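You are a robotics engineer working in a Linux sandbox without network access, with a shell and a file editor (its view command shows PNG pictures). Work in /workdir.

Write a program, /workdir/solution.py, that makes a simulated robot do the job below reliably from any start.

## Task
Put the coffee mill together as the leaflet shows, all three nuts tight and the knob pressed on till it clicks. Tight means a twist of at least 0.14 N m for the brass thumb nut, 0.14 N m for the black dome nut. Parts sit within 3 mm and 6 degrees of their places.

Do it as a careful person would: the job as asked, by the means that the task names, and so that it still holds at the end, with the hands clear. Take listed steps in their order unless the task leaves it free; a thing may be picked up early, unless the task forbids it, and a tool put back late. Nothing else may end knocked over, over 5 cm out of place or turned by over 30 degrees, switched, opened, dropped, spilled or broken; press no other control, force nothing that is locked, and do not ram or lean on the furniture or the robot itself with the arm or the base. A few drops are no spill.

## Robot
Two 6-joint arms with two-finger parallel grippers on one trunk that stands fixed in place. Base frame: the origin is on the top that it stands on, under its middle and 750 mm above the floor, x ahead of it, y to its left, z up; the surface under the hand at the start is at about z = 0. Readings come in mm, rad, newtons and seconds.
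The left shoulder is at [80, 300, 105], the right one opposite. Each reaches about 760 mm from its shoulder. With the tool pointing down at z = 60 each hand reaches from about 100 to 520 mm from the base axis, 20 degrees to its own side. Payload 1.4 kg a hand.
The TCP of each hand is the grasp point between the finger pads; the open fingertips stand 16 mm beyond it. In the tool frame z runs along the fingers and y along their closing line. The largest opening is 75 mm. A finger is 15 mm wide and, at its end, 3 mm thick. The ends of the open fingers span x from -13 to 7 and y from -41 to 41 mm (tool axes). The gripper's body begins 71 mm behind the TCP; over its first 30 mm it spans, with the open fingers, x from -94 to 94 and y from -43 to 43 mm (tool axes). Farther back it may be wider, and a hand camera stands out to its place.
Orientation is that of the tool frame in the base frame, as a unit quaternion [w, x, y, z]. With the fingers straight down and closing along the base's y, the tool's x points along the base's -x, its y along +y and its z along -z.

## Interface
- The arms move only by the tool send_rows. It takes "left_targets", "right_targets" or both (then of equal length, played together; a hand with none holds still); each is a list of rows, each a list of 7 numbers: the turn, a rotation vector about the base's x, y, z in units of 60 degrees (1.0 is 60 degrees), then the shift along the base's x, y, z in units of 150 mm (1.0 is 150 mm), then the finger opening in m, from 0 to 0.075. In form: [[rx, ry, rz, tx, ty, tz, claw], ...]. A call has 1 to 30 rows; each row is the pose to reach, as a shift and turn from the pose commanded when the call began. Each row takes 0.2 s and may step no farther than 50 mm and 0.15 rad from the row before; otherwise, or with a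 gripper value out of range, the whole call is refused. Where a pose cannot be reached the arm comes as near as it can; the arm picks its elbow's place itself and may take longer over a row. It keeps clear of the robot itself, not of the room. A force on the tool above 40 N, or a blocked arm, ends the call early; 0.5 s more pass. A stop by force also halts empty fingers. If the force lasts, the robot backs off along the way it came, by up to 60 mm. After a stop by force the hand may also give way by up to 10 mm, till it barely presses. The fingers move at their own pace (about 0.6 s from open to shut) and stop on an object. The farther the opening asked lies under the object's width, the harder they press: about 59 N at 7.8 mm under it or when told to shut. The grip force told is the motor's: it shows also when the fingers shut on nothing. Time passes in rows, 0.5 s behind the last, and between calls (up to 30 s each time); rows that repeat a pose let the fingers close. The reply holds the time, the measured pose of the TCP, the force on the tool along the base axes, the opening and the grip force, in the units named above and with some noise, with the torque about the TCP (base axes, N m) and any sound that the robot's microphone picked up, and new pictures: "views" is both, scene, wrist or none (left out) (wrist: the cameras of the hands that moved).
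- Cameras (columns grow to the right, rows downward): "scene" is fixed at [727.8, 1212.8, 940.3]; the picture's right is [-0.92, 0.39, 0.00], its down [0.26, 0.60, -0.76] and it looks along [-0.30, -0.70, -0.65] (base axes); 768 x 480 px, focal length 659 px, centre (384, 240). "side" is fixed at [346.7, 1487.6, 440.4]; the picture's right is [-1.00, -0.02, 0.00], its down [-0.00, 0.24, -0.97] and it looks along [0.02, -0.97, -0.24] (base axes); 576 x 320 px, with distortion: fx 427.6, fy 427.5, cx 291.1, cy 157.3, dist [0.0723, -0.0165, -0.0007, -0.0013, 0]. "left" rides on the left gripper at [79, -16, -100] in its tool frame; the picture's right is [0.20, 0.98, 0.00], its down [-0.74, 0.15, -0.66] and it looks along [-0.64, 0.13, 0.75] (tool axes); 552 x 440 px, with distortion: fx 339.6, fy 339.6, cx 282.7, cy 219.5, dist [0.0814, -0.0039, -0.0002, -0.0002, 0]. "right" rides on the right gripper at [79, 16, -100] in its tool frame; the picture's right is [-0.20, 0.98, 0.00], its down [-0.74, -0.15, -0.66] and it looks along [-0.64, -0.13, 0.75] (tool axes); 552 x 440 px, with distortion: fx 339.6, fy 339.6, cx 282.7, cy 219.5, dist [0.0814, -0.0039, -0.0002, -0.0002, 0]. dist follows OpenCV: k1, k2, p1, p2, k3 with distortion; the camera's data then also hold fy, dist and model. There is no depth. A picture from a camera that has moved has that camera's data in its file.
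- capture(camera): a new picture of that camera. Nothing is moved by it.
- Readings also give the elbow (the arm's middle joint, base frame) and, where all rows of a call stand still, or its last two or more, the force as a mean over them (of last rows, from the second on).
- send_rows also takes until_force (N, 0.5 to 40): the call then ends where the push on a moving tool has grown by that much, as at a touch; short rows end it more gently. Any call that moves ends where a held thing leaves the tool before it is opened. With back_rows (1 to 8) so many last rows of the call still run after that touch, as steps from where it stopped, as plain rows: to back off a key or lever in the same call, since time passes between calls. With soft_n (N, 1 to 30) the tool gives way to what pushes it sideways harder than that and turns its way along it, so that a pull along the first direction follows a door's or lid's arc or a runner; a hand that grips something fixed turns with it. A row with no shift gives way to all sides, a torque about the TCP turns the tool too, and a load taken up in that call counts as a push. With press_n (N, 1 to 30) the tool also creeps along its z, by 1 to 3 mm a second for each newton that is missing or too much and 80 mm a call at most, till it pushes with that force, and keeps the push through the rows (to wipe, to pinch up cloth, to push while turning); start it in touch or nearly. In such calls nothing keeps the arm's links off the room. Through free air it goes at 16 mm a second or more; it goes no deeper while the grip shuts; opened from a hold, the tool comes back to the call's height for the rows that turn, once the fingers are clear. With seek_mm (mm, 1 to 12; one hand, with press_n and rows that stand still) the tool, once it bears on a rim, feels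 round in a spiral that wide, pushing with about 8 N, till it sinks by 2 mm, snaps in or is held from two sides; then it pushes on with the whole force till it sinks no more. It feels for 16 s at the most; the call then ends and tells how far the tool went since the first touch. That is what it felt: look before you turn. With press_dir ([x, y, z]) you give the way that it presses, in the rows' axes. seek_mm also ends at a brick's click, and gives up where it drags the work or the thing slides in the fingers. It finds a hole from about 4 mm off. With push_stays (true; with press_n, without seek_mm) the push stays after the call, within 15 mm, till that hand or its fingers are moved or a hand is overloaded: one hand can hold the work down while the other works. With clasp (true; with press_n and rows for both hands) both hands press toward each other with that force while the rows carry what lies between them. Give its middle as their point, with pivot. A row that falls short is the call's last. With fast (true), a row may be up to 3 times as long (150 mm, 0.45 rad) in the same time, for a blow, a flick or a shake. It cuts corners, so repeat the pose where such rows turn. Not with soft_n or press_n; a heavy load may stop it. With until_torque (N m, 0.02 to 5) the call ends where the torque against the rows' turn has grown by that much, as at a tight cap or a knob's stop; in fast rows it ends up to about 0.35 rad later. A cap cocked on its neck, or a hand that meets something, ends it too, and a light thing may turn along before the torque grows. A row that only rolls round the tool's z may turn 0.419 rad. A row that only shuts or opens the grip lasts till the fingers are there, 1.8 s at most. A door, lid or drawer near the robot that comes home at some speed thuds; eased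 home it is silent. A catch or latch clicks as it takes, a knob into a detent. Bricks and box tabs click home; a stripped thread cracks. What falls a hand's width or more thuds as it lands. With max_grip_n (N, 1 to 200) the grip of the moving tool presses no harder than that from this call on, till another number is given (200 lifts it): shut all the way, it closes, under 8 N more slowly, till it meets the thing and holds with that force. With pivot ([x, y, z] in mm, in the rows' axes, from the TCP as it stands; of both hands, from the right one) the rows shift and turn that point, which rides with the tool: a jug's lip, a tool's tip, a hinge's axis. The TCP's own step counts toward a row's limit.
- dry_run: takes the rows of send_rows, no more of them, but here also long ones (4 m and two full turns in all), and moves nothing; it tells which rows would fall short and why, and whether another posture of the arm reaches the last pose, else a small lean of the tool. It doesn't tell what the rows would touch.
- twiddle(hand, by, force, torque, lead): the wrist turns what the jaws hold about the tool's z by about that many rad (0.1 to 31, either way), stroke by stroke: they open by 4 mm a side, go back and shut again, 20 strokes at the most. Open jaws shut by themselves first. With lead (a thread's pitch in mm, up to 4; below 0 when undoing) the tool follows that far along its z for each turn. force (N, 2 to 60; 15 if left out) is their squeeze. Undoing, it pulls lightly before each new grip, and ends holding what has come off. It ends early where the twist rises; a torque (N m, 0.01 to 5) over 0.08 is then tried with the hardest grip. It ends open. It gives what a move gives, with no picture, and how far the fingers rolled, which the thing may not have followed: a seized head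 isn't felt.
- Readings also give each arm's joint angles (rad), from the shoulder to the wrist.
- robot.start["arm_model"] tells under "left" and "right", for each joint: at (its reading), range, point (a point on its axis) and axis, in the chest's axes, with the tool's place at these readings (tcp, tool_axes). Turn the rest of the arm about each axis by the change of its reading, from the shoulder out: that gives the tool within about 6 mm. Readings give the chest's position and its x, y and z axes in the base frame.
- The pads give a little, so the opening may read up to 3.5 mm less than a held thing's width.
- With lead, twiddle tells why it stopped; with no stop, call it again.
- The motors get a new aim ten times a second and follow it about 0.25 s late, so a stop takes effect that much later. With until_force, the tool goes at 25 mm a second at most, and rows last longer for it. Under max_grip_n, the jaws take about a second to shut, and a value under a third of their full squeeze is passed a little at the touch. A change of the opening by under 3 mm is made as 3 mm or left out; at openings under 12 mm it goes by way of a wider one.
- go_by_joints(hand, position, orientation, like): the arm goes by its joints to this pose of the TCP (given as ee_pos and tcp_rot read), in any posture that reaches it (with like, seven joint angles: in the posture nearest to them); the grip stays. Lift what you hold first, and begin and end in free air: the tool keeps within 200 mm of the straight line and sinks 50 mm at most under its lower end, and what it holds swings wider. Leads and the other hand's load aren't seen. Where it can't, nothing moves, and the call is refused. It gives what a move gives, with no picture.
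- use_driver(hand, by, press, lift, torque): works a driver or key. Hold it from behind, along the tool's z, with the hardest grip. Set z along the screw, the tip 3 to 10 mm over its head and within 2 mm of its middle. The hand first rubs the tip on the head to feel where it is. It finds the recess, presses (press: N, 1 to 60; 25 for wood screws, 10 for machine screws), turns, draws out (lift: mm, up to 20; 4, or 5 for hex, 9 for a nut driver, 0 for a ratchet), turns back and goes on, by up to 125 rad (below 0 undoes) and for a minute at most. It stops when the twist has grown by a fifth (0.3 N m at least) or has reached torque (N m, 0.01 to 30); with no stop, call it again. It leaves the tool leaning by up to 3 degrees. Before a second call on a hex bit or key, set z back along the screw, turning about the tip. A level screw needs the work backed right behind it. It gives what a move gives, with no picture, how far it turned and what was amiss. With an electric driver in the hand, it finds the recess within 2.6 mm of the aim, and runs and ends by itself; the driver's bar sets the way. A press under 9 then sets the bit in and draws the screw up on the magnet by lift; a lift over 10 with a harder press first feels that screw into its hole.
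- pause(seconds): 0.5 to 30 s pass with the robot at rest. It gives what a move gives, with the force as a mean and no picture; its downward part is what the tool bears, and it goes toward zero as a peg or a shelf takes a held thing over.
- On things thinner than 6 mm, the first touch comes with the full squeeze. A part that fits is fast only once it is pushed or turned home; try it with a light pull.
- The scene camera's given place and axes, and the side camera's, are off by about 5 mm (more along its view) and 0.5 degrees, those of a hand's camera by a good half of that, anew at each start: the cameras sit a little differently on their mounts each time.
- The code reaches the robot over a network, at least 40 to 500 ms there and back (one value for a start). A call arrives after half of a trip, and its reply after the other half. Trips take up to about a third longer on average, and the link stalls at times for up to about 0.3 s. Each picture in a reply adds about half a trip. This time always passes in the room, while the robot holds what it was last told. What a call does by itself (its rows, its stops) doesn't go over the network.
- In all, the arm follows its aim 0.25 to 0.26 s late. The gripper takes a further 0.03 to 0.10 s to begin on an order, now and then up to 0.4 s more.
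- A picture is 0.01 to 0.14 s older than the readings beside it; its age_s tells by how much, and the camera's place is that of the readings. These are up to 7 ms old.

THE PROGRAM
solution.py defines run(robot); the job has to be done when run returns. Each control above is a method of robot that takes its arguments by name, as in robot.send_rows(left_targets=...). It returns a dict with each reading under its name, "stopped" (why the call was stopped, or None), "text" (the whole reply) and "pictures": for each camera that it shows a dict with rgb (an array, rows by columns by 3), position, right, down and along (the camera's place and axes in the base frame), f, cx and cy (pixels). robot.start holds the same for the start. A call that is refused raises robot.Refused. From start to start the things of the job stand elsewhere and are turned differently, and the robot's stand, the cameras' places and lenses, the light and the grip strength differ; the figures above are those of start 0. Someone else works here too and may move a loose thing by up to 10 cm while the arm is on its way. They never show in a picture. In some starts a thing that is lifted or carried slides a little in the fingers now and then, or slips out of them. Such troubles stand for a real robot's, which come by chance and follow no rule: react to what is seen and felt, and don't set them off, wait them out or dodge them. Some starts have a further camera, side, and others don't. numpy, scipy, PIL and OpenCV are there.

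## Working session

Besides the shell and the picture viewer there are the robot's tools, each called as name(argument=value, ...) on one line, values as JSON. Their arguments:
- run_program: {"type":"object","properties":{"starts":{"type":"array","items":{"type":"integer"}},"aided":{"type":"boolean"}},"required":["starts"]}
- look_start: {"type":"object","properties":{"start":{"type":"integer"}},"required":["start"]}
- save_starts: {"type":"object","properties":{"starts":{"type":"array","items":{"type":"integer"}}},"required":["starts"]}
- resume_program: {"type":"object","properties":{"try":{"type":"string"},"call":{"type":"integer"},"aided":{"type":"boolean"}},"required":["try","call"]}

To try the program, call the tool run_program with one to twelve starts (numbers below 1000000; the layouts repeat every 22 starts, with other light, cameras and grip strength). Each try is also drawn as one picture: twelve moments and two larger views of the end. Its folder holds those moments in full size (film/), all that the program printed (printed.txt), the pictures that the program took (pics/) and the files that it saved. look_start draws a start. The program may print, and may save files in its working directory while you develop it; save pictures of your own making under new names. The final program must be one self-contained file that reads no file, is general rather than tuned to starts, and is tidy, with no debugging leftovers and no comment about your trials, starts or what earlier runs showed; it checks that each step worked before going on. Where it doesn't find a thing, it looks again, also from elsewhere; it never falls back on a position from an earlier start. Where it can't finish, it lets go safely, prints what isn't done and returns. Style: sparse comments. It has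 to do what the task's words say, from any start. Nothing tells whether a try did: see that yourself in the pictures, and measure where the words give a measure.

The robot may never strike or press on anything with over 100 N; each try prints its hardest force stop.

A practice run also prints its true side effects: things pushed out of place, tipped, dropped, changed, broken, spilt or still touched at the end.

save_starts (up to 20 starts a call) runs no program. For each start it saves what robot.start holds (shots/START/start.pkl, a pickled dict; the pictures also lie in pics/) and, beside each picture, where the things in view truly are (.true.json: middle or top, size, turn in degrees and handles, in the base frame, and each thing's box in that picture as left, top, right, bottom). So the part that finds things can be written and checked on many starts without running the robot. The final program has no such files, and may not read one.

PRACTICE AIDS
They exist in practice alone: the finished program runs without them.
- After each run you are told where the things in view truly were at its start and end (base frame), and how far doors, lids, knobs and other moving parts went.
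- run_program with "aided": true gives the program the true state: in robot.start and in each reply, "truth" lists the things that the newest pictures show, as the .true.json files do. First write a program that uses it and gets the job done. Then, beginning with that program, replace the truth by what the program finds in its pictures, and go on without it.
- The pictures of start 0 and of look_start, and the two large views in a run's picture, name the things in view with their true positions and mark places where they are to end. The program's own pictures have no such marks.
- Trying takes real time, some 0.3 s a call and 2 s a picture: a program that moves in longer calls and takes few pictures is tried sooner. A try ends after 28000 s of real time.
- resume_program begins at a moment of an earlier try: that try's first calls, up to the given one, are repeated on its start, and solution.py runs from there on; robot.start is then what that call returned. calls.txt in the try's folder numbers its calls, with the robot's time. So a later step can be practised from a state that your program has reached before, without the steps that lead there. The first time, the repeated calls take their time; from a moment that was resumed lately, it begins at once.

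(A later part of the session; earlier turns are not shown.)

```bash
cd /workdir && cat src/10_geom.py src/20_solids.py src/25_parts.py
```

```text
"""Assemble the coffee mill: find the parts by their outlines, then fit them in the leaflet's order."""
import itertools
import math

import cv2
import numpy as np
from scipy import ndimage
from scipy.spatial import ConvexHull
from scipy.spatial.transform import Rotation

# ---------------------------------------------------------------- geometry (mm, rad)

PI = math.pi
DEG = PI / 180
UP = np.array([0.0, 0.0, 1.0])


def vec(*v):
    return np.array(v, float)


def norm(v):
    return math.sqrt(np.dot(v, v))


def unit(v):
    return v / (np.linalg.norm(v, axis=-1, keepdims=True) + 1e-12)


def wrap(a, period=2 * PI):
    return (a + period / 2) % period - period / 2


def skew(v):
    return np.array([[0, -v[2], v[1]], [v[2], 0, -v[0]], [-v[1], v[0], 0.0]])


def rot(w):
    a = norm(w)
    if a < 1e-9:
        return np.eye(3) + skew(w)
    k = skew(np.asarray(w) / a)
    return np.eye(3) + math.sin(a) * k + (1 - math.cos(a)) * k @ k


def rotvec(R):
    v = vec(R[2, 1] - R[1, 2], R[0, 2] - R[2, 0], R[1, 0] - R[0, 1]) / 2
    s, c = norm(v), (R[0, 0] + R[1, 1] + R[2, 2] - 1) / 2
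    if c < -0.99:
        return Rotation.from_matrix(R[:3, :3]).as_rotvec()
    return v if s < 1e-9 else v * (math.atan2(s, c) / s)


def rx(a):
    c, s = math.cos(a), math.sin(a)
    return np.array([[1, 0, 0], [0, c, -s], [0, s, c]])


def ry(a):
    c, s = math.cos(a), math.sin(a)
    return np.array([[c, 0, s], [0, 1, 0], [-s, 0, c]])


def rz(a):
    c, s = math.cos(a), math.sin(a)
    return np.array([[c, -s, 0], [s, c, 0], [0, 0, 1]])


def pose(p=(0, 0, 0), R=None):
    T = np.eye(4)
    T[:3, 3] = p
    if R is not None:
        T[:3, :3] = R
    return T


def flat(x, y, yaw=0.0, z=0.0):
    return pose((x, y, z), rz(yaw))


def inv(T):
    return pose(-T[:3, :3].T @ T[:3, 3], T[:3, :3].T)


def apply(T, P):
    return np.asarray(P, float) @ T[:3, :3].T + T[:3, 3]


def shifted(T, d):
    return pose(T[:3, 3] + d, T[:3, :3])


def turned(T, w, about):
    R = rot(w)
    return pose(about + R @ (T[:3, 3] - about), R @ T[:3, :3])


def step(T, d):
    """T moved by the twist d = (shift, turn), given in its own axes."""
    return T @ pose(d[:3], rot(d[3:]))


def twist(A, B):
    """The twist that takes pose A to pose B."""
    R = A[:3, :3].T
    return np.concatenate([R @ (B[:3, 3] - A[:3, 3]), rotvec(R @ B[:3, :3])])


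def adjoint(T):
    A = np.zeros((6, 6))
    A[:3, :3] = A[3:, 3:] = T[:3, :3]
    A[:3, 3:] = skew(T[:3, 3]) @ T[:3, :3]
    return A


def yaw_of(T):
    return math.atan2(T[1, 0] - T[0, 1], T[0, 0] + T[1, 1])


def tilt_of(T):
    return math.acos(min(1.0, max(-1.0, T[2, 2])))


def spread(mm, deg):
    return np.diag(np.concatenate([np.broadcast_to(mm, 3), np.broadcast_to(deg, 3) * DEG]) ** 2)


# ---------------------------------------------------------------- solids

def polygon_distance(poly, Q):
    d2, inside = np.full(len(Q), np.inf), np.zeros(len(Q), bool)
    for a, b in zip(poly, np.roll(poly, -1, 0)):
        e, w = b - a, Q - a
        t = np.clip(w @ e / (e @ e + 1e-12), 0, 1)
        d2 = np.minimum(d2, (w[:, 0] - t * e[0]) ** 2 + (w[:, 1] - t * e[1]) ** 2)
        if e[1]:
            inside ^= ((a[1] > Q[:, 1]) != (b[1] > Q[:, 1])) & (w[:, 0] < w[:, 1] * e[0] / e[1])
    return np.sqrt(d2) * np.where(inside, -1, 1)


def circle(r, n=24, x=0.0, y=0.0, phase=0.0):
    a = phase + np.arange(n) * 2 * PI / n
    return np.stack([x + r * np.cos(a), y + r * np.sin(a)], 1)


def rounded(hx, hy, r, n=4):
    return np.array([(sx * (hx - r) + r * math.cos(a), sy * (hy - r) + r * math.sin(a))
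                     for k, (sx, sy) in enumerate([(1, 1), (-1, 1), (-1, -1), (1, -1)])
                     for a in np.linspace(k * PI / 2, (k + 1) * PI / 2, n + 1)])


class Piece:
    """A stack of rings: a prism or a turned form, added to a solid or cut from it."""

    def __init__(self, rings, distance, cut, frame):
        self.rings, self.local_distance, self.cut = rings, distance, cut
        self.frame = np.eye(4) if frame is None else frame

    def distance(self, P):
        return self.local_distance(apply(inv(self.frame), P))

    def edges(self):
        """Rows of: start, end and the normals of the two faces that meet there."""
        A = self.rings
        B = np.roll(A, -1, 1)
        N = unit(np.cross(B[:-1] - A[1:], B[1:] - A[:-1]))
        cap = np.broadcast_to(UP, (1,) + N.shape[1:])
        around = np.stack([A, B, np.concatenate([-cap, N]), np.concatenate([N, cap])], 2)
        along = np.stack([A[:-1], A[1:], np.roll(N, 1, 1), N], 2)
        E = np.concatenate([around.reshape(-1, 4, 3), along.reshape(-1, 4, 3)]) @ self.frame[:3, :3].T
        E[:, :2] += self.frame[:3, 3]
        return E


def prism(poly, z0, z1, cut=False, frame=None):
    poly = np.asarray(poly, float)

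    def distance(P):
        a, b = polygon_distance(poly, P[:, :2]), np.maximum(z0 - P[:, 2], P[:, 2] - z1)
        return np.minimum(np.maximum(a, b), 0) + np.hypot(np.maximum(a, 0), np.maximum(b, 0))
    return Piece(np.array([np.c_[poly, np.full(len(poly), z)] for z in (z0, z1)]), distance, cut, frame)


def box(x0, x1, y0, y1, z0, z1, cut=False, frame=None):
    return prism([(x0, y0), (x1, y0), (x1, y1), (x0, y1)], z0, z1, cut, frame)


def lathe(profile, cut=False, frame=None, n=40):
    profile = np.asarray(profile, float)
    section = np.vstack([profile, profile[::-1] * [-1, 1]])
    rings = np.array([np.c_[circle(r, n), np.full(n, z)] for r, z in profile])
    return Piece(rings, lambda P: polygon_distance(section, np.c_[np.hypot(P[:, 0], P[:, 1]), P[:, 2]]), cut, frame)


def loft(sections, cut=False, frame=None):
    """Rectangles (x0, x1, y0, y1, z), joined in the order of their z."""
    rings = np.array([[(x0, y0, z), (x1, y0, z), (x1, y1, z), (x0, y1, z)] for x0, x1, y0, y1, z in sections], float)
    x0, x1, y0, y1, z = np.array(sections, float).T
    front, side = (np.vstack([np.c_[b, z], np.c_[a, z][::-1]]) for a, b in ((x0, x1), (y0, y1)))
    return Piece(rings, lambda P: np.maximum(polygon_distance(front, P[:, ::2]), polygon_distance(side, P[:, 1:])),
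                 cut, frame)


def rod(r, z0, z1, cut=False, frame=None, n=24):
    return lathe([(r, z0), (r, z1)], cut, frame, n)


class Solid:
    """Pieces combined in order, with points along its edges and a table of distances to it."""

    def __init__(self, pieces, spacing=1.2, cell=1.0, turns=1):
        self.pieces, self.spacing, self.cell, self.turns = pieces, spacing, cell, turns
        corners = np.vstack([apply(p.frame, p.rings.reshape(-1, 3)) for p in pieces if not p.cut])
        self.lo, self.hi = corners.min(0), corners.max(0)
        self.middle = (self.lo + self.hi) / 2
        self.radius = np.linalg.norm(corners - self.middle, axis=1).max()
        self.hull = corners[ConvexHull(corners).vertices]
        E = np.vstack([p.edges() for p in pieces])
        length = np.linalg.norm(E[:, 1] - E[:, 0], axis=1)
        count = np.ceil(length / spacing).astype(int)
        row = np.repeat(np.arange(len(E)), count)
        t = np.concatenate([(np.arange(n) + 0.5) / n for n in count if n])
        P = E[row, 0] + (E[row, 1] - E[row, 0]) * t[:, None]
        T, N1, N2 = unit(E[row, 1] - E[row, 0]), E[row, 2], E[row, 3]
        a, b = self.facing(P, T, N1), self.facing(P, T, N2)
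        keep, N1, N2 = a * b != 0, N1 * a[:, None], N2 * b[:, None]
        self.source = row[keep], t[keep]
        self.P, self.T, self.N1, self.N2 = P[keep], T[keep], N1[keep], N2[keep]
        self.length = (length / np.maximum(count, 1))[row[keep]]
        self.sharp = np.sum(self.N1 * self.N2, 1) < math.cos(38 * DEG)
        self.table = None

    def keep_edges(self, keep):
        self.P, self.T, self.N1, self.N2, self.length, self.sharp = (
            a[keep] for a in (self.P, self.T, self.N1, self.N2, self.length, self.sharp))

    def exact(self, P):
        d = np.full(len(P), np.inf)
        for p in self.pieces:
            d = np.maximum(d, -p.distance(P)) if p.cut else np.minimum(d, p.distance(P))
        return d

    def facing(self, P, T, N):
        """+1 or -1 where a face with normal N or -N ends at the edge point, else 0."""
        S = np.cross(T, N)
        return np.sign(sum(k * (self.exact(P + 0.6 * s * S - 0.2 * k * N) < 0) for s in (1, -1) for k in (1, -1)))

    def distance(self, P):
        if self.table is None:
            self.origin = self.lo - 6
            axes = [np.arange(a, b + 6 + self.cell, self.cell) for a, b in zip(self.origin, self.hi)]
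            grid = np.stack(np.meshgrid(*axes, indexing="ij"), -1)
            self.table = self.exact(grid.reshape(-1, 3)).reshape(grid.shape[:3]).astype(np.float32)
        at = (P - self.origin) / self.cell
        near = np.clip(at, 0, np.array(self.table.shape) - 1)
        d = ndimage.map_coordinates(self.table, near.T, order=1)
        return np.where(d > 0, np.hypot(d, np.linalg.norm(at - near, axis=1) * self.cell), d)

    def hides(self, P, eye, grow=-0.3):
        """Which of the points P are hidden from the eye by this solid (all in its own axes)."""
        way = eye - P
        far = np.linalg.norm(way, axis=1)
        way = way / far[:, None]
        with np.errstate(divide="ignore", invalid="ignore"):
            a, b = (self.lo - 1 - max(grow, 0) - P) / way, (self.hi + 1 + max(grow, 0) - P) / way
        s = np.maximum(np.minimum(a, b).max(1), 0.0)
        end = np.minimum(np.maximum(a, b).min(1), far)
        hidden, live = np.zeros(len(P), bool), np.flatnonzero(s < end)
        while len(live):
            d = self.distance(P[live] + way[live] * s[live, None]) - grow
            hidden[live[d < 0]] = True
            s[live] += np.maximum(d, self.cell * 0.8)
            live = live[(d >= 0) & (s[live] < end[live])]
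        return hidden

    def outline(self, eye):
        """Indices of the edge points that show from the eye, and whether each bounds a face."""
        way = unit(eye - self.P)
        a, b = np.sum(way * self.N1, 1), np.sum(way * self.N2, 1)
        rim = (a > 0) != (b > 0)
        k = np.flatnonzero(rim | (self.sharp & (a > 0) & (b > 0)))
        k = k[~self.hides(self.P[k], eye)]
        return k, rim[k]


# ---------------------------------------------------------------- the kit, each part upright with its foot at z = 0

STUD = 51.3
STUD_TOP = 93.0
PLATE = 76.0
POCKET = 62.0
FRONT = -65.0
SILL = 9.5
EAR = 4.5
CRANK = 85.0
SPINDLE_TOP = 105.0
FORWARD = pose(R=rx(PI / 2))
DIAGONAL = flat(0, 0, PI / 4)


def kit():
    studs = [flat(s * STUD, s * STUD) for s in (1, -1)]
    body = [prism(rounded(65.1, 65.1, 8.1), POCKET, PLATE), box(-65, 65, FRONT, 65, SILL, 54.2),
            prism(rounded(68.1, 68.1, 4.7, 2), 54.2, POCKET), box(-69.9, 69.9, FRONT, 69.9, 0, SILL),
            box(-46.2, 46.2, FRONT, 46, SILL, 54.2, True), prism(circle(21.9, 16), POCKET, PLATE, True),
            box(-27.6, 27.6, -4.85, 4.85, POCKET, PLATE, True), rod(4.5, 54.2, POCKET, True),
            box(7.5, 16.8, -9.1, 9.1, 54.2, POCKET, True), box(-16.8, -7.5, -9.1, 9.1, 54.2, POCKET, True)]
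    body += [rod(2.7, PLATE, STUD_TOP, frame=at) for at in studs]
    drawer = [box(-44.45, 44.45, 0, 107.35, 0, 35.6), box(-39.6, 39.6, 0, 102.45, 4.2, 35.6, True),
              box(-51.75, 51.75, -7.9, 0, 0, 41.5),
              lathe([(4, 7.9), (4, 19.1), (8.8, 21.1), (8.8, 26.3), (5.5, 28.6)], frame=pose((0, 0, 21.3)) @ FORWARD)]
    ring = [rod(20.85, 0, 21.7, n=40), box(-26.5, 26.5, -4.1, 4.1, 0, 11.5), lathe([(13.4, 0), (16.3, 21.7)], True)]
    spindle = [rod(4, -8, 0), lathe([(12.1, 0), (12.4, 5.9), (6.5, 20.4)]), rod(4.92, 20.4, 84),
               box(-3.35, 3.35, -3.35, 3.35, 84, 92.4), rod(2.75, 92.4, SPINDLE_TOP)]
    block = [prism(rounded(35, 35, 6, 3), 0, 14)]
    ear = [(30, -14.2)] + [(72.55 + 12.1 * math.sin(a), -12.1 * math.cos(a)) for a in np.linspace(0, PI, 7)] + [(30, 14.2)]
    hopper = [rod(33.7, 0, EAR, n=20), prism(np.vstack([ear, np.negative(ear)]), 0, EAR, frame=DIAGONAL),
              lathe([(27, EAR), (27, 12.2), (40.1, 35.9), (40.1, 45.8)]), rod(22, 0, 10.3, True),
              lathe([(17.1, 10.3), (37, 35.9), (37, 45.8)], True), box(-37.8, 37.8, -2.1, 2.1, 37.7, 45.8),
              rod(9.4, 36.5, 45.8), rod(5.7, 36.5, 45.8, True)]
    hopper += [rod(3.9, 0, EAR, True, at) for at in studs]
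    nut = [rod(6.8, 0, 5), rod(10.6, 5, 14.7), rod(3.7, 0, 14.7, True)]
    lid = [lathe([(41.1, 0), (41.1, 2.7), (14.95, 5.4), (14.95, 13.6)]), rod(5.2, 0, 13.6, True)]
    wheel = [rod(19.45, 0, 9.6, n=40), rod(5.6, 0, 9.6, True)]
    crank = [rod(11.75, 0, 7.4, n=14), rod(8.9, 0, 7.4, frame=flat(CRANK, 0), n=14), box(0, CRANK, -7, 7, 0, 7.4),
             rod(2.95, 7.4, 23.2, frame=flat(CRANK, 0)), box(-4, 4, -4, 4, 0, 7.4, True)]
    dome = [lathe([(10.75, 0), (10.75, 12.3), (9, 16.4), (5.1, 19.2), (0.5, 20)])]
    knob = [lathe([(9.9, 0), (9.9, 18.4), (14.4, 26.7), (13.9, 31.5), (12.6, 34.4), (6.9, 38.4), (0.5, 40)]),
            rod(3.5, 0, 16, True)]
    easel = [prism([(0, 0), (135, 265), (193, 0)], -210, 210, frame=pose((0, -96.5, 0), np.eye(3)[[2, 0, 1]]))]
    return {"body": Solid(body, 2, 1.5), "drawer": Solid(drawer, 2, 1.5), "ring": Solid(ring, turns=2),
            "spindle": Solid(spindle, 1, 0.8, turns=4), "block": Solid(block, 2, 1.5, turns=4),
            "hopper": Solid(hopper, 1.6, 1.2, turns=2), "nut": Solid(nut, 1, 0.8, turns=0),
            "lid": Solid(lid, turns=0), "wheel": Solid(wheel, turns=0), "crank": Solid(crank),
            "dome": Solid(dome, 1, 0.8, turns=0), "knob": Solid(knob, turns=0), "easel": Solid(easel, 6, 6)}


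# ---------------------------------------------------------------- the gripper, in tool axes

TIP = 15.0
OPEN = 75.0
FINGER = [(-75, 5.6, 3.95, 23, -64), (-63.5, 5.7, 3.05, 22.9, -48.7), (-30.8, 5.8, 0.95, 7.25, -11.2),
          (-5.4, 5.9, -0.5, 2.6, 14.7)]
SLIDE = (-94, 6, -48, 48, -95, -62)


def finger(side, width=0.0):
    sections = [(x0, x1, *sorted((side * y0, side * y1)), z) for x0, x1, y0, y1, z in FINGER]
    return loft(sections, frame=pose((0, side * width / 2, 0)))


def finger_skin():
    x0, x1, y0, y1, z = np.array(FINGER).T
    points = []
    for level in (14.7, 12, 8, 4, 0, -5, -11, -18, -26, -35, -45, -55):
        a, b, c, d = (np.interp(level, z, v) for v in (x0, x1, y0, y1))
        points += [(x, y, level) for x in np.linspace(a, b, 4 if level > 5 else 6) for y in (c, d)]
    return np.array(points)
```

```bash
cd /workdir && cat src/30_vision.py src/40_belief.py
```

```text
# ---------------------------------------------------------------- pictures

class Picture:
    def __init__(self, data):
        self.rgb = np.ascontiguousarray(data["rgb"])
        self.size = self.rgb.shape[1::-1]
        self.focal = vec(data["f"], data.get("fy", data["f"]))
        self.centre = vec(data["cx"], data["cy"])
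        self.dist = np.array(data.get("dist", np.zeros(5)), float)
        u, _, v = np.linalg.svd(np.array([data["right"], data["down"], data["along"]], float).T)
        self.given = pose(data["position"], u @ v)
        self.tone = cv2.GaussianBlur(np.log(self.rgb.astype(np.float32) + 24), (0, 0), 0.6)
        self.maps = {}

    def project(self, P):
        x = P[..., :2] / np.maximum(P[..., 2:], 1.0)
        r2 = np.minimum(np.sum(x * x, -1, keepdims=True), 2.0)
        return x * (1 + r2 * (self.dist[0] + r2 * self.dist[1])) * self.focal + self.centre

    def rays(self, uv):
        x = y = (np.asarray(uv, float) - self.centre) / self.focal
        for _ in range(4):
            r2 = np.sum(x * x, -1, keepdims=True)
            x = y / (1 + r2 * (self.dist[0] + r2 * self.dist[1]))
        return unit(np.concatenate([x, np.ones_like(x[..., :1])], -1))

    def within(self, uv, margin=3):
        return np.all((uv > margin) & (uv < np.array(self.size) - 1 - margin), -1)

    def sample(self, image, uv):
        grid = uv.reshape(len(uv), -1, 2).astype(np.float32)
        out = cv2.remap(image, grid, None, cv2.INTER_LINEAR, borderMode=cv2.BORDER_REPLICATE)
        return out.reshape(uv.shape[:-1] + image.shape[2:])

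    def edge_maps(self, slack):
        """For each of 12 directions, how near each pixel is to an edge of that direction."""
        if 0 not in self.maps:
            gx, gy = (cv2.Sobel(self.tone, -1, i, 1 - i, scale=1 / 8) for i in (1, 0))
            xx, yy, xy = (cv2.GaussianBlur((a * b).mean(2), (0, 0), 0.6) for a, b in ((gx, gx), (gy, gy), (gx, gy)))
            power, angle = np.hypot(xx - yy, 2 * xy), 0.5 * np.arctan2(2 * xy, xx - yy)
            crest = np.minimum(power / (cv2.dilate(power, np.ones((3, 3))) + 1e-9), 1)
            strength = power / (power + FAINT ** 2) * crest
            self.maps[0] = [(strength * np.exp(-(wrap(angle - k * PI / 12, PI) / 0.27) ** 2)).astype(np.float32)
                            for k in range(12)]
        if slack not in self.maps:
            disc = cv2.getStructuringElement(cv2.MORPH_ELLIPSE, (2 * slack + 1,) * 2)
            near = np.array([cv2.GaussianBlur(cv2.dilate(m, disc), (0, 0), 0.4 + 0.5 * slack) for m in self.maps[0]])
            self.maps[slack] = near - 0.8 * near.mean(0)
        return self.maps[slack]


FAINT = 0.018


class Outline:
    """The visible edge points of a solid that lies at pose T in a picture's camera axes."""

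    def __init__(self, pic, solid, T, screens=(), most=500):
        k, rim = solid.outline(inv(T)[:3, 3])
        self.pic, self.P, self.T = pic, solid.P[k], solid.T[k]
        uv, _, scale = self.place(T)
        weight = solid.length[k] * scale * np.where(rim, 1.0, 0.6)
        self.whole = weight.sum()
        C = apply(T, self.P)
        keep = np.flatnonzero(pic.within(uv) & (C[:, 2] > 20) & (scale > 0.15 * pic.focal[0] / C[:, 2]))
        for other, at, grow in screens:
            back = inv(at)
            keep = keep[~other.hides(apply(back, C[keep]), back[:3, 3], grow)]
        skip = max(1, -(-len(keep) // most))
        keep = keep[::skip]
        self.index, self.P, self.T, self.weight = k[keep], self.P[keep], self.T[keep], weight[keep] * skip
        self.shown = self.weight.sum()

    def place(self, T):
        C = apply(T, self.P)
        uv = self.pic.project(C)
        along = (self.pic.project(C + 0.1 * self.T @ T[:3, :3].T) - uv) * 10
        return uv, unit(along)[:, ::-1] * [1, -1], np.linalg.norm(along, axis=1)

    def slide(self, T, reach, slack):
        """How well the outline meets edges for every shift of up to `reach` pixels."""
        uv, normal, _ = self.place(T)
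        maps = self.pic.edge_maps(slack)
        bins = np.round(np.arctan2(normal[:, 1], normal[:, 0]) * 12 / PI).astype(int) % 12
        n, (w, h) = 2 * reach + 1, self.pic.size
        score = np.zeros((n, n), np.float32)
        for (u, v), b, weight in zip(np.round(uv).astype(int) - reach, bins, self.weight):
            u0, v0, u1, v1 = max(u, 0), max(v, 0), min(u + n, w), min(v + n, h)
            if u1 > u0 and v1 > v0:
                score[v0 - v:v1 - v, u0 - u:u1 - u] += maps[b, v0:v1, u0:u1] * np.float32(weight)
        return score / max(self.shown, 1e-6)

    def edges_near(self, uv, normal, reach):
        """Offsets and strengths of the edges that cross each point's normal."""
        s = np.arange(-reach - 1, reach + 1.01, 0.5)
        side = normal[:, ::-1] * [1, -1]
        lines = [self.pic.sample(self.pic.tone, (uv + side * t)[:, None] + normal[:, None] * s[:, None])
                 for t in (-1.5, 0, 1.5)]
        line = sum(lines) / 3
        g = np.sqrt(np.mean((line[:, 2:] - line[:, :-2]) ** 2, 2))
        askew = np.sqrt(np.mean((lines[2] - lines[0]) ** 2, 2))[:, 2:-2] / 3
        a, b, c = g[:, :-2], g[:, 1:-1], g[:, 2:]
        peak = (b >= a) & (b > c)
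        offset = s[2:-2] + 0.25 * (a - c) / np.minimum(a - 2 * b + c, -1e-9) * peak
        return offset, peak * b ** 2 / (b ** 2 + FAINT ** 2) * np.exp(-(askew / (0.45 * b + 0.004)) ** 2)

    def equations(self, T, width):
        """Jacobian, offsets and weights of the points against their best edges."""
        uv, normal, _ = self.place(T)
        offset, strength = self.edges_near(uv, normal, math.ceil(2.5 * width))
        liking = strength * np.exp(-0.5 * (offset / width) ** 2)
        best = liking.argmax(1)[:, None]
        offset, liking = (np.take_along_axis(a, best, 1)[:, 0] for a in (offset, liking))
        C = apply(T, self.P)
        g = np.stack([np.sum((self.pic.project(C + 0.05 * a) - uv) * normal, 1) * 20 for a in T[:3, :3].T], 1)
        return np.hstack([g, np.cross(self.P, g)]), offset, liking


class Fit:
    """A solid's pose in camera axes, refined on the edges from a start pose under a prior."""

    def __init__(self, pic, solid, start, prior, cov, screens=(), widths=(4, 2.5, 1.5, 1.0)):
        self.solid, self.focal = solid, pic.focal[0]
        self.T, self.score, self.shown, self.part, self.info = start, 0.0, 0.0, 0.0, np.zeros((6, 6))
        stiff = np.linalg.inv(cov)
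        for n, width in enumerate(widths):
            if n % 2 == 0:
                self.outline = line = Outline(pic, solid, self.T, screens)
                if len(line.P) < 6:
                    return
            for _ in range(3):
                J, offset, liking = line.equations(self.T, width)
                w = line.weight * liking / (liking + 0.15) / (12 * (0.4 * width) ** 2)
                self.info, pull = J.T @ (J * w[:, None]), J.T @ (w * offset)
                d = np.linalg.solve(self.info + stiff, pull + stiff @ twist(self.T, prior))
                self.T, self.pull = step(self.T, d), pull - self.info @ d
        self.score = float(line.weight @ liking / line.shown)
        self.shown, self.part = line.shown, min(1.0, line.shown / line.whole)
        d = twist(prior, self.T)
        self.surprise = float(d @ stiff @ d)

    def blunted(self):
        """The fit's information and pull, allowing for the flaws of model and lens."""
        middle = apply(self.T, self.outline.P.mean(0))
        far, size = norm(middle), self.outline.P.std(0).max() * 2 + 1
        pixel, ray = far / self.focal, self.T[:3, :3].T @ unit(middle)
        flaw = 0.002 + (0.15 + 0.2 * pixel) / size
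        cov = spread(0.08 + 0.25 * pixel, flaw / DEG)
        cov[:3, :3] += np.outer(ray, ray) * (far * flaw) ** 2
        A = adjoint(pose(self.outline.P.mean(0)))
        cov = A @ cov @ A.T
        cov[5, 5] += 1e3 * (self.solid.turns == 0)
        soften = np.linalg.inv(np.eye(6) + self.info @ cov)
        info = soften @ self.info
        return (info + info.T) / 2, soften @ self.pull


def peaks(score, count, apart=3):
    top = score >= cv2.dilate(score, np.ones((2 * apart + 1,) * 2))
    v, u = np.nonzero(top)
    order = np.argsort(-score[v, u])[:count]
    return [(score[v[i], u[i]], vec(u[i], v[i]) - len(score) // 2) for i in order]




def locate(pic, solid, T, cov, screens, rng):
    """The best fit of a solid that is expected at T, with this covariance; None where it is out of sight."""
    middle = apply(T, solid.middle)
    if middle[2] < 20:
        return None
    screens = [(other, at, grow) for other, at, grow in screens if overlaps(solid, T, other, at)]
    line = Outline(pic, solid, T, screens, 200)
    if len(line.P) < 8 or line.shown < 0.12 * line.whole:
        return None
    P = line.P[::max(1, len(line.P) // 20)]
    uv = pic.project(apply(T, P))
    J = np.stack([(pic.project(apply(step(T, 1e-3 * a), P)) - uv) * 1e3 for a in np.eye(6)], 2)
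    H = J.mean(0)
    S = H @ cov @ H.T + np.eye(2)
    gain = cov @ H.T @ np.linalg.inv(S)
    rest = cov - gain @ H @ cov
    blur = math.sqrt(np.einsum("nij,jk,nik->", J, rest, J) / len(P))
    reach = min(70, math.ceil(3 * math.sqrt(np.linalg.eigvalsh(S)[1])))
    values, axes = np.linalg.eigh(rest)
    starts = []
    for k in range(min(24, 1 + int(max(blur - 2, 0) ** 2))):
        d = axes @ (np.sqrt(np.maximum(values, 0)) * rng.normal(size=6)) * (k > 0)
        line = Outline(pic, solid, step(T, d), screens, 150) if k else line
        for score, shift in peaks(line.slide(step(T, d), reach, 1 if blur < 1.5 else 2), 3):
            starts.append((score - 0.006 * shift @ np.linalg.solve(S, shift), step(T, d + gain @ shift)))
    starts.sort(key=lambda s: -s[0])
    starts = [T] + [start for score, start in starts[:4] if score > 0.7 * starts[0][0]]
    widths = (4, 2.5, 1.5, 1.0) if blur > 1.5 else (2.5, 1.5, 1.2, 1.0)
    fits = [f for f in (Fit(pic, solid, start, T, cov, screens, widths) for start in starts) if f.shown]
    return max(fits, key=lambda f: f.score - 0.004 * f.surprise, default=None)


def overlaps(solid, T, other, at):
    a, b = apply(T, solid.middle), apply(at, other.middle)
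    if norm(b) - other.radius > norm(a) + solid.radius:
        return False
    span = sum(math.asin(min(1, r / norm(c))) if r < norm(c) else PI for r, c in ((solid.radius, a), (other.radius, b)))
    return math.acos(min(1, max(-1, unit(a) @ unit(b)))) < span


# ---------------------------------------------------------------- what is believed, and how surely

NODES = 44


class Uncertain:
    """A pose together with how it depends on the errors of all nodes."""

    def __init__(self, T, J=None):
        self.T, self.J = T, np.zeros((6, 6 * NODES)) if J is None else J

    def __matmul__(self, other):
        if isinstance(other, Uncertain):
            return Uncertain(self.T @ other.T, adjoint(inv(other.T)) @ self.J + other.J)
        return Uncertain(self.T @ other, adjoint(inv(other)) @ self.J)

    def inverse(self):
        return Uncertain(inv(self.T), -adjoint(self.T) @ self.J)


class Node:
    def __init__(self, index):
        self.at, self.T, self.total = slice(6 * index, 6 * index + 6), np.eye(4), np.zeros(6)

    def value(self):
        U = Uncertain(self.T)
        U.J[:, self.at] = np.eye(6)
        return U


class Belief:
    """A Kalman filter over poses: the links of both arms, the cameras and all things."""

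    def __init__(self):
        self.nodes, self.cov = [], np.zeros((6 * NODES, 6 * NODES))

    def add(self, cov, T=None):
        node = Node(len(self.nodes))
        self.nodes.append(node)
        self.reset(node, node.T if T is None else T, cov)
        return node

    def reset(self, node, T, cov):
        self.assign(node, Uncertain(T))
        self.loosen(node, cov)

    def assign(self, node, U):
        rows = U.J @ self.cov
        node.T, self.cov[node.at], self.cov[:, node.at] = U.T, rows, rows.T
        self.cov[node.at, node.at] = rows @ U.J.T

    def loosen(self, node, cov):
        self.cov[node.at, node.at] += cov

    def fade(self, node, keep, cov):
        U = node.value()
        self.assign(node, Uncertain(step(np.eye(4), keep * twist(np.eye(4), node.T)), keep * U.J))
        self.loosen(node, (1 - keep ** 2) * cov)

    def spread(self, U):
        return U.J @ self.cov @ U.J.T

    def surprise(self, U, T, info, pull=0.0):
        S = self.spread(U)
        g = pull + info @ twist(U.T, T)
        return float(g @ np.linalg.pinv(info + info @ S @ info, 1e-12, True) @ g)

    def update(self, U, T, info, pull=0.0):
        """Take in that U was measured as T, with this information matrix."""
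        across = self.cov @ U.J.T
        gain = across @ np.linalg.inv(np.eye(6) + info @ U.J @ across)
        change = gain @ (pull + info @ twist(U.T, T))
        self.cov -= gain @ info @ across.T
        self.cov = (self.cov + self.cov.T) / 2
        for node in self.nodes:
            node.T, node.total = step(node.T, change[node.at]), node.total + change[node.at]

    def tell(self, U, T, mm, deg):
        self.update(U, T, np.diag(1 / np.diag(spread(mm, deg))))
```

```bash
cd /workdir && cat src/50_arm.py src/60_world.py
```

```text
# ---------------------------------------------------------------- the arms

DOWN = np.diag([-1.0, 1.0, -1.0])
UPPER, FORE, CROOK = 264.03, math.hypot(244.98, 60.03), math.atan2(60.03, 244.98)
FLANGE = pose((-44, 0, -166.3), DOWN)
STIFFNESS = vec(80, 80, 80, 10.5, 10.5, 10) * 1000
FRICTION = vec(2, 3, 4, 4, 4, 5) / 1000
LEVER = vec(350, 350, 350, 240, 170, 90)
WANDER = adjoint(pose((0, 0, -80))) @ spread(0.9, 0.25) @ adjoint(pose((0, 0, -80))).T
FREE = np.inf
RAISED = vec(0, -0.35, 1.3, 1.2, 0, 0)


class Stuck(Exception):
    """A step could not be done."""


def links(q):
    a, b, c, d = rz(q[0]), ry(q[1]), ry(q[2] - PI / 2), ry(q[3] - PI / 2)
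    return [pose(a[:, 0] * 20, a), pose(b[:, 2] * UPPER, b), pose(c @ (244.98, 0, 60.03), c), pose(d[:, 2] * -74, d),
            pose(R=rx(q[4])), pose(R=rz(q[5])) @ FLANGE]


def sag_terms(q):
    """Rows of: link, axis and how much of each unknown sag this posture brings about."""
    lean, fore = q[1] + q[2] + q[3] - PI, math.sin(q[1] + q[2] - CROOK)
    return [(0, 2, q[0]), (1, 1, math.sin(q[1])), (1, 1, fore), (2, 1, fore), (3, 1, math.sin(lean)),
            (4, 0, math.cos(lean) * math.sin(q[4]))]


def hand_turn(heading, lean=0.0, bank=0.0):
    """Tool axes for fingers that point down, leant forward along the heading and banked across it."""
    return rz(heading) @ ry(-lean) @ rz(bank) @ DOWN


def quaternion_turn(q):
    return Rotation.from_quat(np.roll(q, -1)).as_matrix()


class Arm:
    """One arm. Joint values q are as read; poses are where the tool truly is believed to be."""

    def __init__(self, robot, name, belief):
        self.robot, self.name, self.belief = robot, name, belief
        self.side = 1 if name == "left" else -1
        start = robot.start
        model = start["arm_model"][name]
        self.base = pose(np.add(start["chest position"], [*model["point"][0][:2], 0]).round())
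        self.lo, self.hi = np.sort([self.from_readings(v) for v in np.transpose(model["range"])], 0)
        self.errors = [belief.add(spread(mm, deg)) for mm, deg in (
            ((7, 7, 3), (0.5, 0.8, 1.3)), ((4, 1, 2), (0.3, 1.3, 0.3)), (2, (0.3, 1.3, 0.3)),
            ((3, 1, 2), (0.3, 2.2, 0.3)), (1.5, (2.2, 0.3, 0.3)), (1, (0.3, 0.3, 2.2)), ((1.5, 1.5, 3), 0.3))]
        self.sag = belief.add(spread(vec(0.25, 0.6, 0.5) * DEG, (0.5, 0.6, 0.6)))
        self.wander = belief.add(WANDER)
        self.read(start)
        self.aim, self.bias, self.visited, self.opening, self.held = self.q, np.zeros(6), self.q, OPEN, None
        mount = inv(self.forward(self.q)) @ Picture(start["pictures"][name]).given
        self.given_mount, self.mount = mount, belief.add(spread((1.9, 1.9, 3.5), 0.35), mount)

    def from_readings(self, j):
        return vec(-self.side * j[0], j[1], j[3], j[4], self.side * (j[5] - PI / 2), self.side * j[6])

    def read(self, reply):
        q = self.from_readings(reply[self.name + "_joint angles"])
        J = self.jacobian(q)[:3]
        miss = np.subtract(reply[self.name + "_ee_pos"], self.forward(q)[:3, 3])
        self.q = q + J.T @ np.linalg.solve(J @ J.T + 1e4 * np.eye(3), miss)
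        self.width, self.squeeze = reply[self.name + "_width"], reply[self.name + "_grip_force"]
        self.force = np.array(reply.get(self.name + "_mean force", reply[self.name + "_force"]))
        self.reply = reply

    def frames(self, q, corrected=False):
        T, out = self.base, []
        bend = np.zeros((7, 3))
        if corrected:
            for (link, axis, share), size in zip(sag_terms(q), self.sag.total):
                bend[link, axis] += share * size
        for k, link in enumerate(links(q) + [np.eye(4)]):
            if corrected:
                T = T @ self.errors[k].T @ pose(R=rot(bend[k])) if k < 5 else T @ self.errors[k].T
            out.append(T)
            T = T @ link
        return out

    def forward(self, q):
        return self.frames(q)[-1]

    def jacobian(self, q, point=None):
        frames = np.array(self.frames(q))
        axes = frames[range(6), :3, (2, 1, 1, 1, 0, 2)]
        point = frames[-1, :3, 3] if point is None else point
        return np.vstack([np.cross(axes, point - frames[:6, :3, 3]).T, axes.T])

    def backward(self, T):
        wrist = apply(T, (-44, 0, -166.3)) - self.base[:3, 3]
        swing = math.atan2(wrist[1], wrist[0])
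        M = rz(-swing) @ T[:3, :3] @ DOWN
        lean = math.atan2(M[0, 2], M[2, 2])
        x, z = math.hypot(wrist[0], wrist[1]) - 20 + 74 * math.sin(lean), wrist[2] + 74 * math.cos(lean)
        far = min(max(math.hypot(x, z), 60), UPPER + FORE - 1e-3)
        shoulder = math.atan2(x, z) - math.acos((UPPER ** 2 + far ** 2 - FORE ** 2) / (2 * UPPER * far))
        elbow = PI + CROOK - math.acos((UPPER ** 2 + FORE ** 2 - far ** 2) / (2 * UPPER * FORE))
        return vec(swing, shoulder, elbow, lean + PI - shoulder - elbow, -math.asin(min(1, max(-1, M[1, 2]))),
                   math.atan2(M[1, 0], M[1, 1]))

    def leeway(self, q):
        return min((q - self.lo).min(), (self.hi - q).min(), q[2] - CROOK - 0.12)

    def place(self, q):
        return self.frames(q, True)[-1] @ self.wander.T

    def solve(self, T, margin=0.02):
        """The joint values that bring the tool to T, or None."""
        guess = T
        for n in range(3):
            q = self.backward(guess)
            if self.leeway(q) < margin - (0.2, 0.02, 0)[n]:
                return None
            if n < 2:
                guess = T @ inv(self.place(q)) @ self.forward(q)
        return q

    def tool(self):
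        moved = norm((self.q - self.visited) * LEVER)
        self.belief.fade(self.wander, math.exp(-moved / 700), WANDER)
        self.visited = self.q
        frames = self.frames(self.q, True)
        U, back = Uncertain(frames[-1]), inv(frames[-1])
        for node, T in zip(self.errors, frames):
            U.J[:, node.at] = adjoint(back @ T)
        for k, (link, axis, share) in enumerate(sag_terms(self.q)):
            U.J[:, self.sag.at.start + k] = share * U.J[:, self.errors[link].at.start + 3 + axis]
        return U @ self.wander.value()

    def camera(self):
        return self.tool() @ self.mount.value()

    @property
    def T(self):
        return self.place(self.q)

    def send(self, aims, **options):
        """Play joint aims as rows. False if the call ended early."""
        rows, origin = [], self.forward(self.aim)
        aims = [np.clip(q, self.lo + 0.004, self.hi - 0.004) for q in aims]
        for q in aims:
            T = self.forward(q)
            turn, shift = rotvec(T[:3, :3] @ origin[:3, :3].T) / (60 * DEG), (T[:3, 3] - origin[:3, 3]) / 150
            rows.append([*map(float, turn), *map(float, shift), self.opening / 1000])
        self.read(self.robot.send_rows(**{self.name + "_targets": rows}, **options))
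        whole = not self.reply["stopped"] and "out of reach" not in self.reply["text"]
        self.aim = aims[-1] if whole else self.q
        return whole

    def anchor(self, q):
        """Go to joint values by an absolute command, so that the aim is known exactly."""
        T = self.forward(q)
        like = [-self.side * q[0], q[1], 0, q[2], q[3], self.side * q[4] + PI / 2, self.side * q[5]]
        self.read(self.robot.go_by_joints(hand=self.name, position=T[:3, 3].tolist(), like=[float(v) for v in like],
                                          orientation=np.roll(Rotation.from_matrix(T[:3, :3]).as_quat(), 1).tolist()))
        self.aim = q

    def play(self, aims, pace=40.0, **options):
        """Go through joint aims, at most `pace` mm a row."""
        rows, q = [], self.aim
        for goal in aims:
            n = max(1, math.ceil(norm((goal - q) * LEVER) / (1.5 * pace)))
            while True:
                way = [q + (goal - q) * k / n for k in range(n + 1)]
                poses = [self.forward(v) for v in way]
                steps = np.array([twist(a, b) for a, b in zip(poses, poses[1:])])
                worst = max(np.linalg.norm(steps[:, :3], axis=1).max() / pace,
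                            np.linalg.norm(steps[:, 3:], axis=1).max() / min(0.14, 0.04 + pace / 100))
                if worst <= 1:
                    break
                n = max(n + 1, math.ceil(n * worst))
            rows, q = rows + way[1:], goal
        rows.append(rows[-1])
        return all(self.send(rows[k:k + 30], **options) for k in range(0, len(rows), 30))

    def follow(self, path, pace=40.0, **options):
        """Go through joint values, aiming past each by what friction and load hold back."""
        aims = [b + self.bias + FRICTION * np.tanh((b - a) / 0.002) for a, b in zip([self.q] + path, path)]
        return self.play(aims, pace, **options)

    def straight(self, start, goal, gap=12.0, margin=0.01):
        """Joint values along the straight way between two poses, or None."""
        w = rotvec(goal[:3, :3] @ start[:3, :3].T)
        d = goal[:3, 3] - start[:3, 3]
        n = max(1, math.ceil(max(norm(d), 150 * norm(w)) / gap))
        path = []
        for k in range(1, n + 1):
            path.append(self.solve(pose(start[:3, 3] + d * k / n, rot(w * k / n) @ start[:3, :3]), margin))
            if path[-1] is None:
                return None
        return path

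    def line(self, goal, pace=12.0, **options):
        path = self.straight(self.T, goal, max(pace, 6.0) * 0.95, 0.005)
        if path is None:
            raise Stuck(f"the {self.name} hand cannot reach")
        return self.follow(path, pace, **options)

    def miss(self, goal, point):
        return apply(goal, point) - apply(self.T, point)

    def settle(self, goal, within=0.5, point=(0, 0, 10), tries=8, upright=0.5):
        """Nudge the aim till a point of the tool is where the goal has it; height counts by `upright`."""
        for _ in range(tries):
            if norm(self.miss(goal, point) * (1, 1, upright)) < within and norm(twist(self.T, goal)[3:]) < 0.02:
                return True
            q = self.solve(goal, 0.005)
            if q is None:
                return False
            error = np.clip(q - self.q, -0.03, 0.03)
            lead = np.clip(self.aim - self.q, -0.05, 0.05)
            wanted = self.bias + 0.7 * FRICTION * np.tanh(error / 0.001)
            lead = np.where((wanted - lead) * error > 0, wanted, lead)
            self.play([self.q + lead + 0.8 * error])
            self.bias = np.clip(self.bias + 0.15 * (self.aim - self.q - self.bias), -0.03, 0.03)
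        return False

    def yielded(self, wrench, point=None):
        """How far the aim must lead the joints to press with this force (N) and torque (N mm) at a point."""
        J = self.jacobian(self.q, None if point is None else apply(self.forward(self.q), point))
        return J.T @ wrench / STIFFNESS

    def jaws(self, opening, **options):
        self.opening = float(min(max(opening, 0.0), OPEN))
        self.send([self.aim] * 4, **options)


# ---------------------------------------------------------------- the table and what is on it

SEEN = 0.56
ON_TABLE = spread((3, 3, 0.1), (0.1, 0.1, 3))
SKIN = finger_skin()
MIDWAY = vec(0, -0.18, 1.5, 1.33, 0, 0)


def about(point, cov):
    A = adjoint(pose(point))
    return A @ cov @ A.T


class Thing:
    """A part, or the easel. Its pose counts from its parent: an arm, another thing or the table (None)."""

    def __init__(self, belief, name, solid):
        self.belief, self.name, self.solid = belief, name, solid
        self.node, self.parent, self.known, self.done = belief.add(ON_TABLE), None, False, False
        self.slack = ON_TABLE
        self.skin = solid.P[np.unique(np.round(solid.P / 6), axis=0, return_index=True)[1]]

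    def tool(self):
        return self.node.value() if self.parent is None else self.parent.tool() @ self.node.value()

    @property
    def T(self):
        return self.node.T if self.parent is None else self.parent.T @ self.node.T

    @property
    def middle(self):
        return apply(self.T, self.solid.middle)

    def hang(self, parent, slack):
        U = self.tool()
        self.belief.assign(self.node, U if parent is None else parent.tool().inverse() @ U)
        self.parent, self.slack = parent, slack

    def put(self, T, cov, parent=None, slack=ON_TABLE):
        self.belief.reset(self.node, T, cov)
        self.parent, self.slack, self.known = parent, slack, True


def balls(arm, q, width):
    """Middles and radii of balls that cover an arm; the hand's come first, and their number."""
    frames = arm.frames(q, True)
    y, half = -17.0 * arm.side, max(32.0, width / 2 + 8)
    hand = [(a, b, -79, 19) for a in (-78, -55, -32, -10) for b in np.linspace(-half, half, 5)]
    hand += [(87, y, -107, 21), (50, y, -112, 10), (15, y, -118, 10), (-44, 0, -118, 32), (-44, 0, -160, 32)]
    fingers = [np.c_[(SKIN + (0, width / 2, 0)) * (1, s, 1), np.zeros(len(SKIN))] for s in (1, -1)]
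    hand = np.vstack(fingers + [hand])
    shoulder, elbow, wrist = (frames[k][:3, 3] for k in (1, 2, 3))
    P = np.vstack([apply(frames[6] @ arm.wander.T, hand[:, :3]), apply(frames[4], [(45, 0, 0), (70, 0, 0), (0, 0, 38)]),
                   np.linspace(wrist, elbow, 6), np.linspace(elbow, shoulder, 6)[1:4]])
    return P, np.r_[hand[:, 3], 33, 33, 33, 38, [42] * 8], len(hand) + 2


def segment_distance(P, a, b):
    t = np.clip((P - a) @ (b - a) / ((b - a) @ (b - a)), 0, 1)
    return np.linalg.norm(P - a - t[:, None] * (b - a), axis=1)


def strain(arm, q):
    """How awkward a posture is."""
    return 0.15 * q[5] ** 2 + 0.6 * q[4] ** 2 + 0.03 / (arm.leeway(q) + 0.02)


class World:
    def __init__(self, robot):
        self.robot, self.belief, self.solids = robot, Belief(), kit()
        self.left, self.right = self.arms = [Arm(robot, name, self.belief) for name in ("left", "right")]
        names = ["easel", "body", "drawer", "hopper", "lid", "block", "spindle", "crank", "ring", "wheel", "knob",
                 "dome", "nut 1", "nut 2"]
        self.things = {name: Thing(self.belief, name, self.solids[name.split()[0]]) for name in names}
        self.fixed = {name: self.belief.add(spread((4, 4, 8), 0.5), Picture(data).given)
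                      for name, data in robot.start["pictures"].items() if name not in ("left", "right")}
        self.fingers = [Solid([finger(s)], 2) for s in (1, -1)]
        self.slide = Solid([box(*SLIDE)], 8, 4)
        self.jaws = Solid([finger(1, OPEN), finger(-1, OPEN)], 1)
        self.jaws.keep_edges(self.jaws.P[:, 2] > np.where(self.jaws.P[:, 0] > 0, -48, -40))
        self.rng = np.random.default_rng(1)

    def __getitem__(self, name):
        return self.things[name]

    def other(self, arm):
        return self.right if arm is self.left else self.left

    # ------------------------------------------------------------ room to move

    def obstacles(self, arm=None, skip=()):
        return [(t.solid, t.T) for t in self.things.values()
                if t.known and t not in skip and (arm is None or t.parent is not arm)]

    def room(self, arm, path, width, load=None, obstacles=None, floor=0.0):
        """The least gap between the arm, with a load (thing, pose in the tool), and anything else."""
        gap, points, radii = np.inf, [], []
        post = arm.base[:3, 3]
        for q in path:
            P, r, hand = balls(arm, q, width)
            if load:
                extra = apply(arm.place(q) @ load[1], load[0].skin)
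                P, r, hand = np.vstack([extra, P]), np.r_[np.zeros(len(extra)), r], hand + len(extra)
            own = np.minimum(segment_distance(P[:hand], post * (1, 1, 0), post) - 44,
                             segment_distance(P[:hand], post, P[-4]) - 36)
            gap = min(gap, (own - r[:hand]).min())
            points.append(P)
            radii.append(r)
        P, r = np.vstack(points), np.concatenate(radii)
        other = self.other(arm)
        Q, s, _ = balls(other, other.q, other.width)
        Q, s = np.vstack([Q[s > 0], other.T[:3, 3], other.base[:3, 3]]), np.r_[s[s > 0], 45, 60]
        near = np.all((P > Q.min(0) - 150) & (P < Q.max(0) + 150), 1)
        if near.any():
            gap = min(gap, (np.linalg.norm(P[near, None] - Q, axis=2) - s - r[near, None]).min() - 10)
        gap = min(gap, (P[:, 2] - r).min() - floor, (np.hypot(P[:, 0], P[:, 1]) - r).min() - 52)
        for solid, T in self.obstacles(arm) if obstacles is None else obstacles:
            near = np.linalg.norm(P - apply(T, solid.middle), axis=1) - r < solid.radius + 40
            if near.any():
                gap = min(gap, (solid.distance(apply(inv(T), P[near])) - r[near]).min())
        return gap

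    def carried(self, arm):
        return arm.held and (arm.held, arm.held.node.T)

    def route(self, arm, goal):
        """Joint values to pass on the way to a goal, high above the table where the way is long."""
        width, load, obstacles = max(arm.width, arm.opening), self.carried(arm), self.obstacles(arm)

        def room(*way):
            path = [q for a, b in zip(way, way[1:]) for q in np.linspace(a, b, 2 + int(norm((b - a) * LEVER) / 18))]
            return self.room(arm, path or way, width, load, obstacles)

        def raised(q, t):
            low, high = (v + q * (1, 0, 0, 0, 0, 1) for v in (MIDWAY, RAISED))
            return q + (low - q) * t if t <= 1 else low + (high - low) * (t - 1)

        def lowest(q):
            T = arm.place(q)
            P = apply(T, [(0, 0, TIP), (87, 0, -107)])
            return min(P[0, 2], P[1, 2] - 21, apply(T @ load[1], load[0].skin)[:, 2].min() if load else np.inf)

        ends = room(arm.q), room(goal)
        need = [min(20.0, e - min(2.0, 0.3 * abs(e)) - 0.2) for e in ends]
        short = norm((goal - arm.q) * LEVER) < 160
        if short and room(arm.q, goal) > min(need):
            return [goal]
        levels = (0, 0.2, 0.4, 0.7, 1, 1.3, 1.6, 2)
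        options = []
        for q, least in zip((arm.q, goal), need):
            high = [raised(q, t) for t in levels if t == 2 or lowest(raised(q, t)) > 135]
            options.append([(v, least) for v in high if room(q, v) > least])
        pairs = sorted(itertools.product(*(enumerate(o) for o in options)), key=lambda p: p[0][0] + p[1][0])
        for (_, (a, _)), (_, (b, _)) in pairs:
            if room(a, b) > min(20.0, room(a) - 2, room(b) - 2):
                return [a, b, goal]
        ways = []
        for q, least in zip((arm.q, goal), need):
            for k in range(150):
                via = np.clip(q + self.rng.normal(size=6) * (30 + k) / LEVER, arm.lo + 0.05, arm.hi - 0.05)
                top = raised(via, 2)
                if arm.leeway(via) > 0.03 and room(via) > least and room(q, via, top) > least:
                    ways.append([via, top])
                    break
        if len(ways) == 2 and room(ways[0][1], ways[1][1]) > 10:
            return ways[0] + ways[1][::-1] + [goal]
        raise Stuck(f"no free way for the {arm.name} arm")

    def travel(self, arm, goal):
        for _ in range(3):
            way = self.route(arm, goal)
            if arm.follow([b for a, b in zip([arm.q] + way, way) if b is goal or norm(b - a) > 0.01]):
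                return True
            if norm((goal - arm.q) * LEVER) < 25:
                return True
        return False

    # ------------------------------------------------------------ looking

    def screens(self, camera, arm=None, skip=None):
        """What may hide a thing: (solid, pose in the camera's axes, margin)."""
        back = inv(camera)
        found = [(t.solid, back @ t.T, -0.3 if t.parent or skip and skip.parent else 1.0)
                 for t in self.things.values() if t.known and t is not skip]
        for a in self.arms:
            grow, tool = (0.6 if a is arm else 12), back @ a.T
            found += [(f, tool @ pose((0, s * a.width / 2, 0)), grow) for f, s in zip(self.fingers, (1, -1))]
            found.append((self.slide, tool, grow))
        return found

    def measure(self, pic, camera, thing, arm=None, slack=None, need=SEEN):
        """Refine a thing's pose, and the camera's, on one picture. Gives the fit, or None."""
        slack = thing.slack if slack is None else slack
        U = camera().inverse() @ thing.tool()
        fit = locate(pic, thing.solid, U.T, self.belief.spread(U) + slack, self.screens(camera().T, arm, thing),
                     self.rng)
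        if fit is None or fit.score < need:
            return None
        info, pull = fit.blunted()
        fit.moved = self.belief.surprise(U, fit.T, info, pull) > 18
        if fit.moved:
            self.belief.loosen(thing.node, slack)
        self.belief.update(U, fit.T, info, pull)
        return fit

    def snap(self, arm):
        return Picture(self.robot.capture(camera=arm.name)["pictures"][arm.name])

    def look(self, arm, *things):
        """Take a picture and refine the given things, after what the hand holds."""
        pic = self.snap(arm)
        order = dict.fromkeys(([arm.held] if arm.held else []) + list(things))
        return {t: self.measure(pic, arm.camera, t, arm) for t in order if t.known}

    def vantage(self, arm, point, wish, far=190.0, skip=()):
        """A posture from which the hand camera sees a point, looking as nearly along `wish` as it can."""
        mount, options = arm.mount.T, []
        ray = mount[:3, :3] @ unit(vec(0, -0.3, 1))
        for heading, lean, d in itertools.product(np.arange(24) * PI / 12, np.arange(-30, 61, 10) * DEG, (1, 1.3, 1.7)):
            R = hand_turn(heading, lean)
            q = arm.solve(pose(point - R @ (mount[:3, 3] + ray * far * d), R), 0.06)
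            if q is not None:
                options.append((math.acos(min(1, unit(wish) @ R @ ray)) + 0.5 * (d - 1) + 0.1 * strain(arm, q), q))
        obstacles, load = self.obstacles(arm), self.carried(arm)
        for _, q in sorted(options, key=lambda o: o[0]):
            eye = apply(arm.place(q), mount[:3, 3])
            if any(solid.hides(apply(inv(T), [point]), apply(inv(T), eye))[0] for solid, T in self.obstacles(arm, skip)):
                continue
            if self.room(arm, [q], max(arm.width, arm.opening), load, obstacles) > 14:
                return q
        return None

    def gauge_camera(self, arm, pic):
        """Correct the hand camera's place by the outline of the open fingers."""
        U = arm.mount.value().inverse()
        fit = locate(pic, self.jaws, U.T, self.belief.spread(U) + spread(0.3, 0.1), (), self.rng)
        if fit and fit.score > 0.6:
            self.belief.update(U, fit.T, *fit.blunted())
            return True
        return False
```

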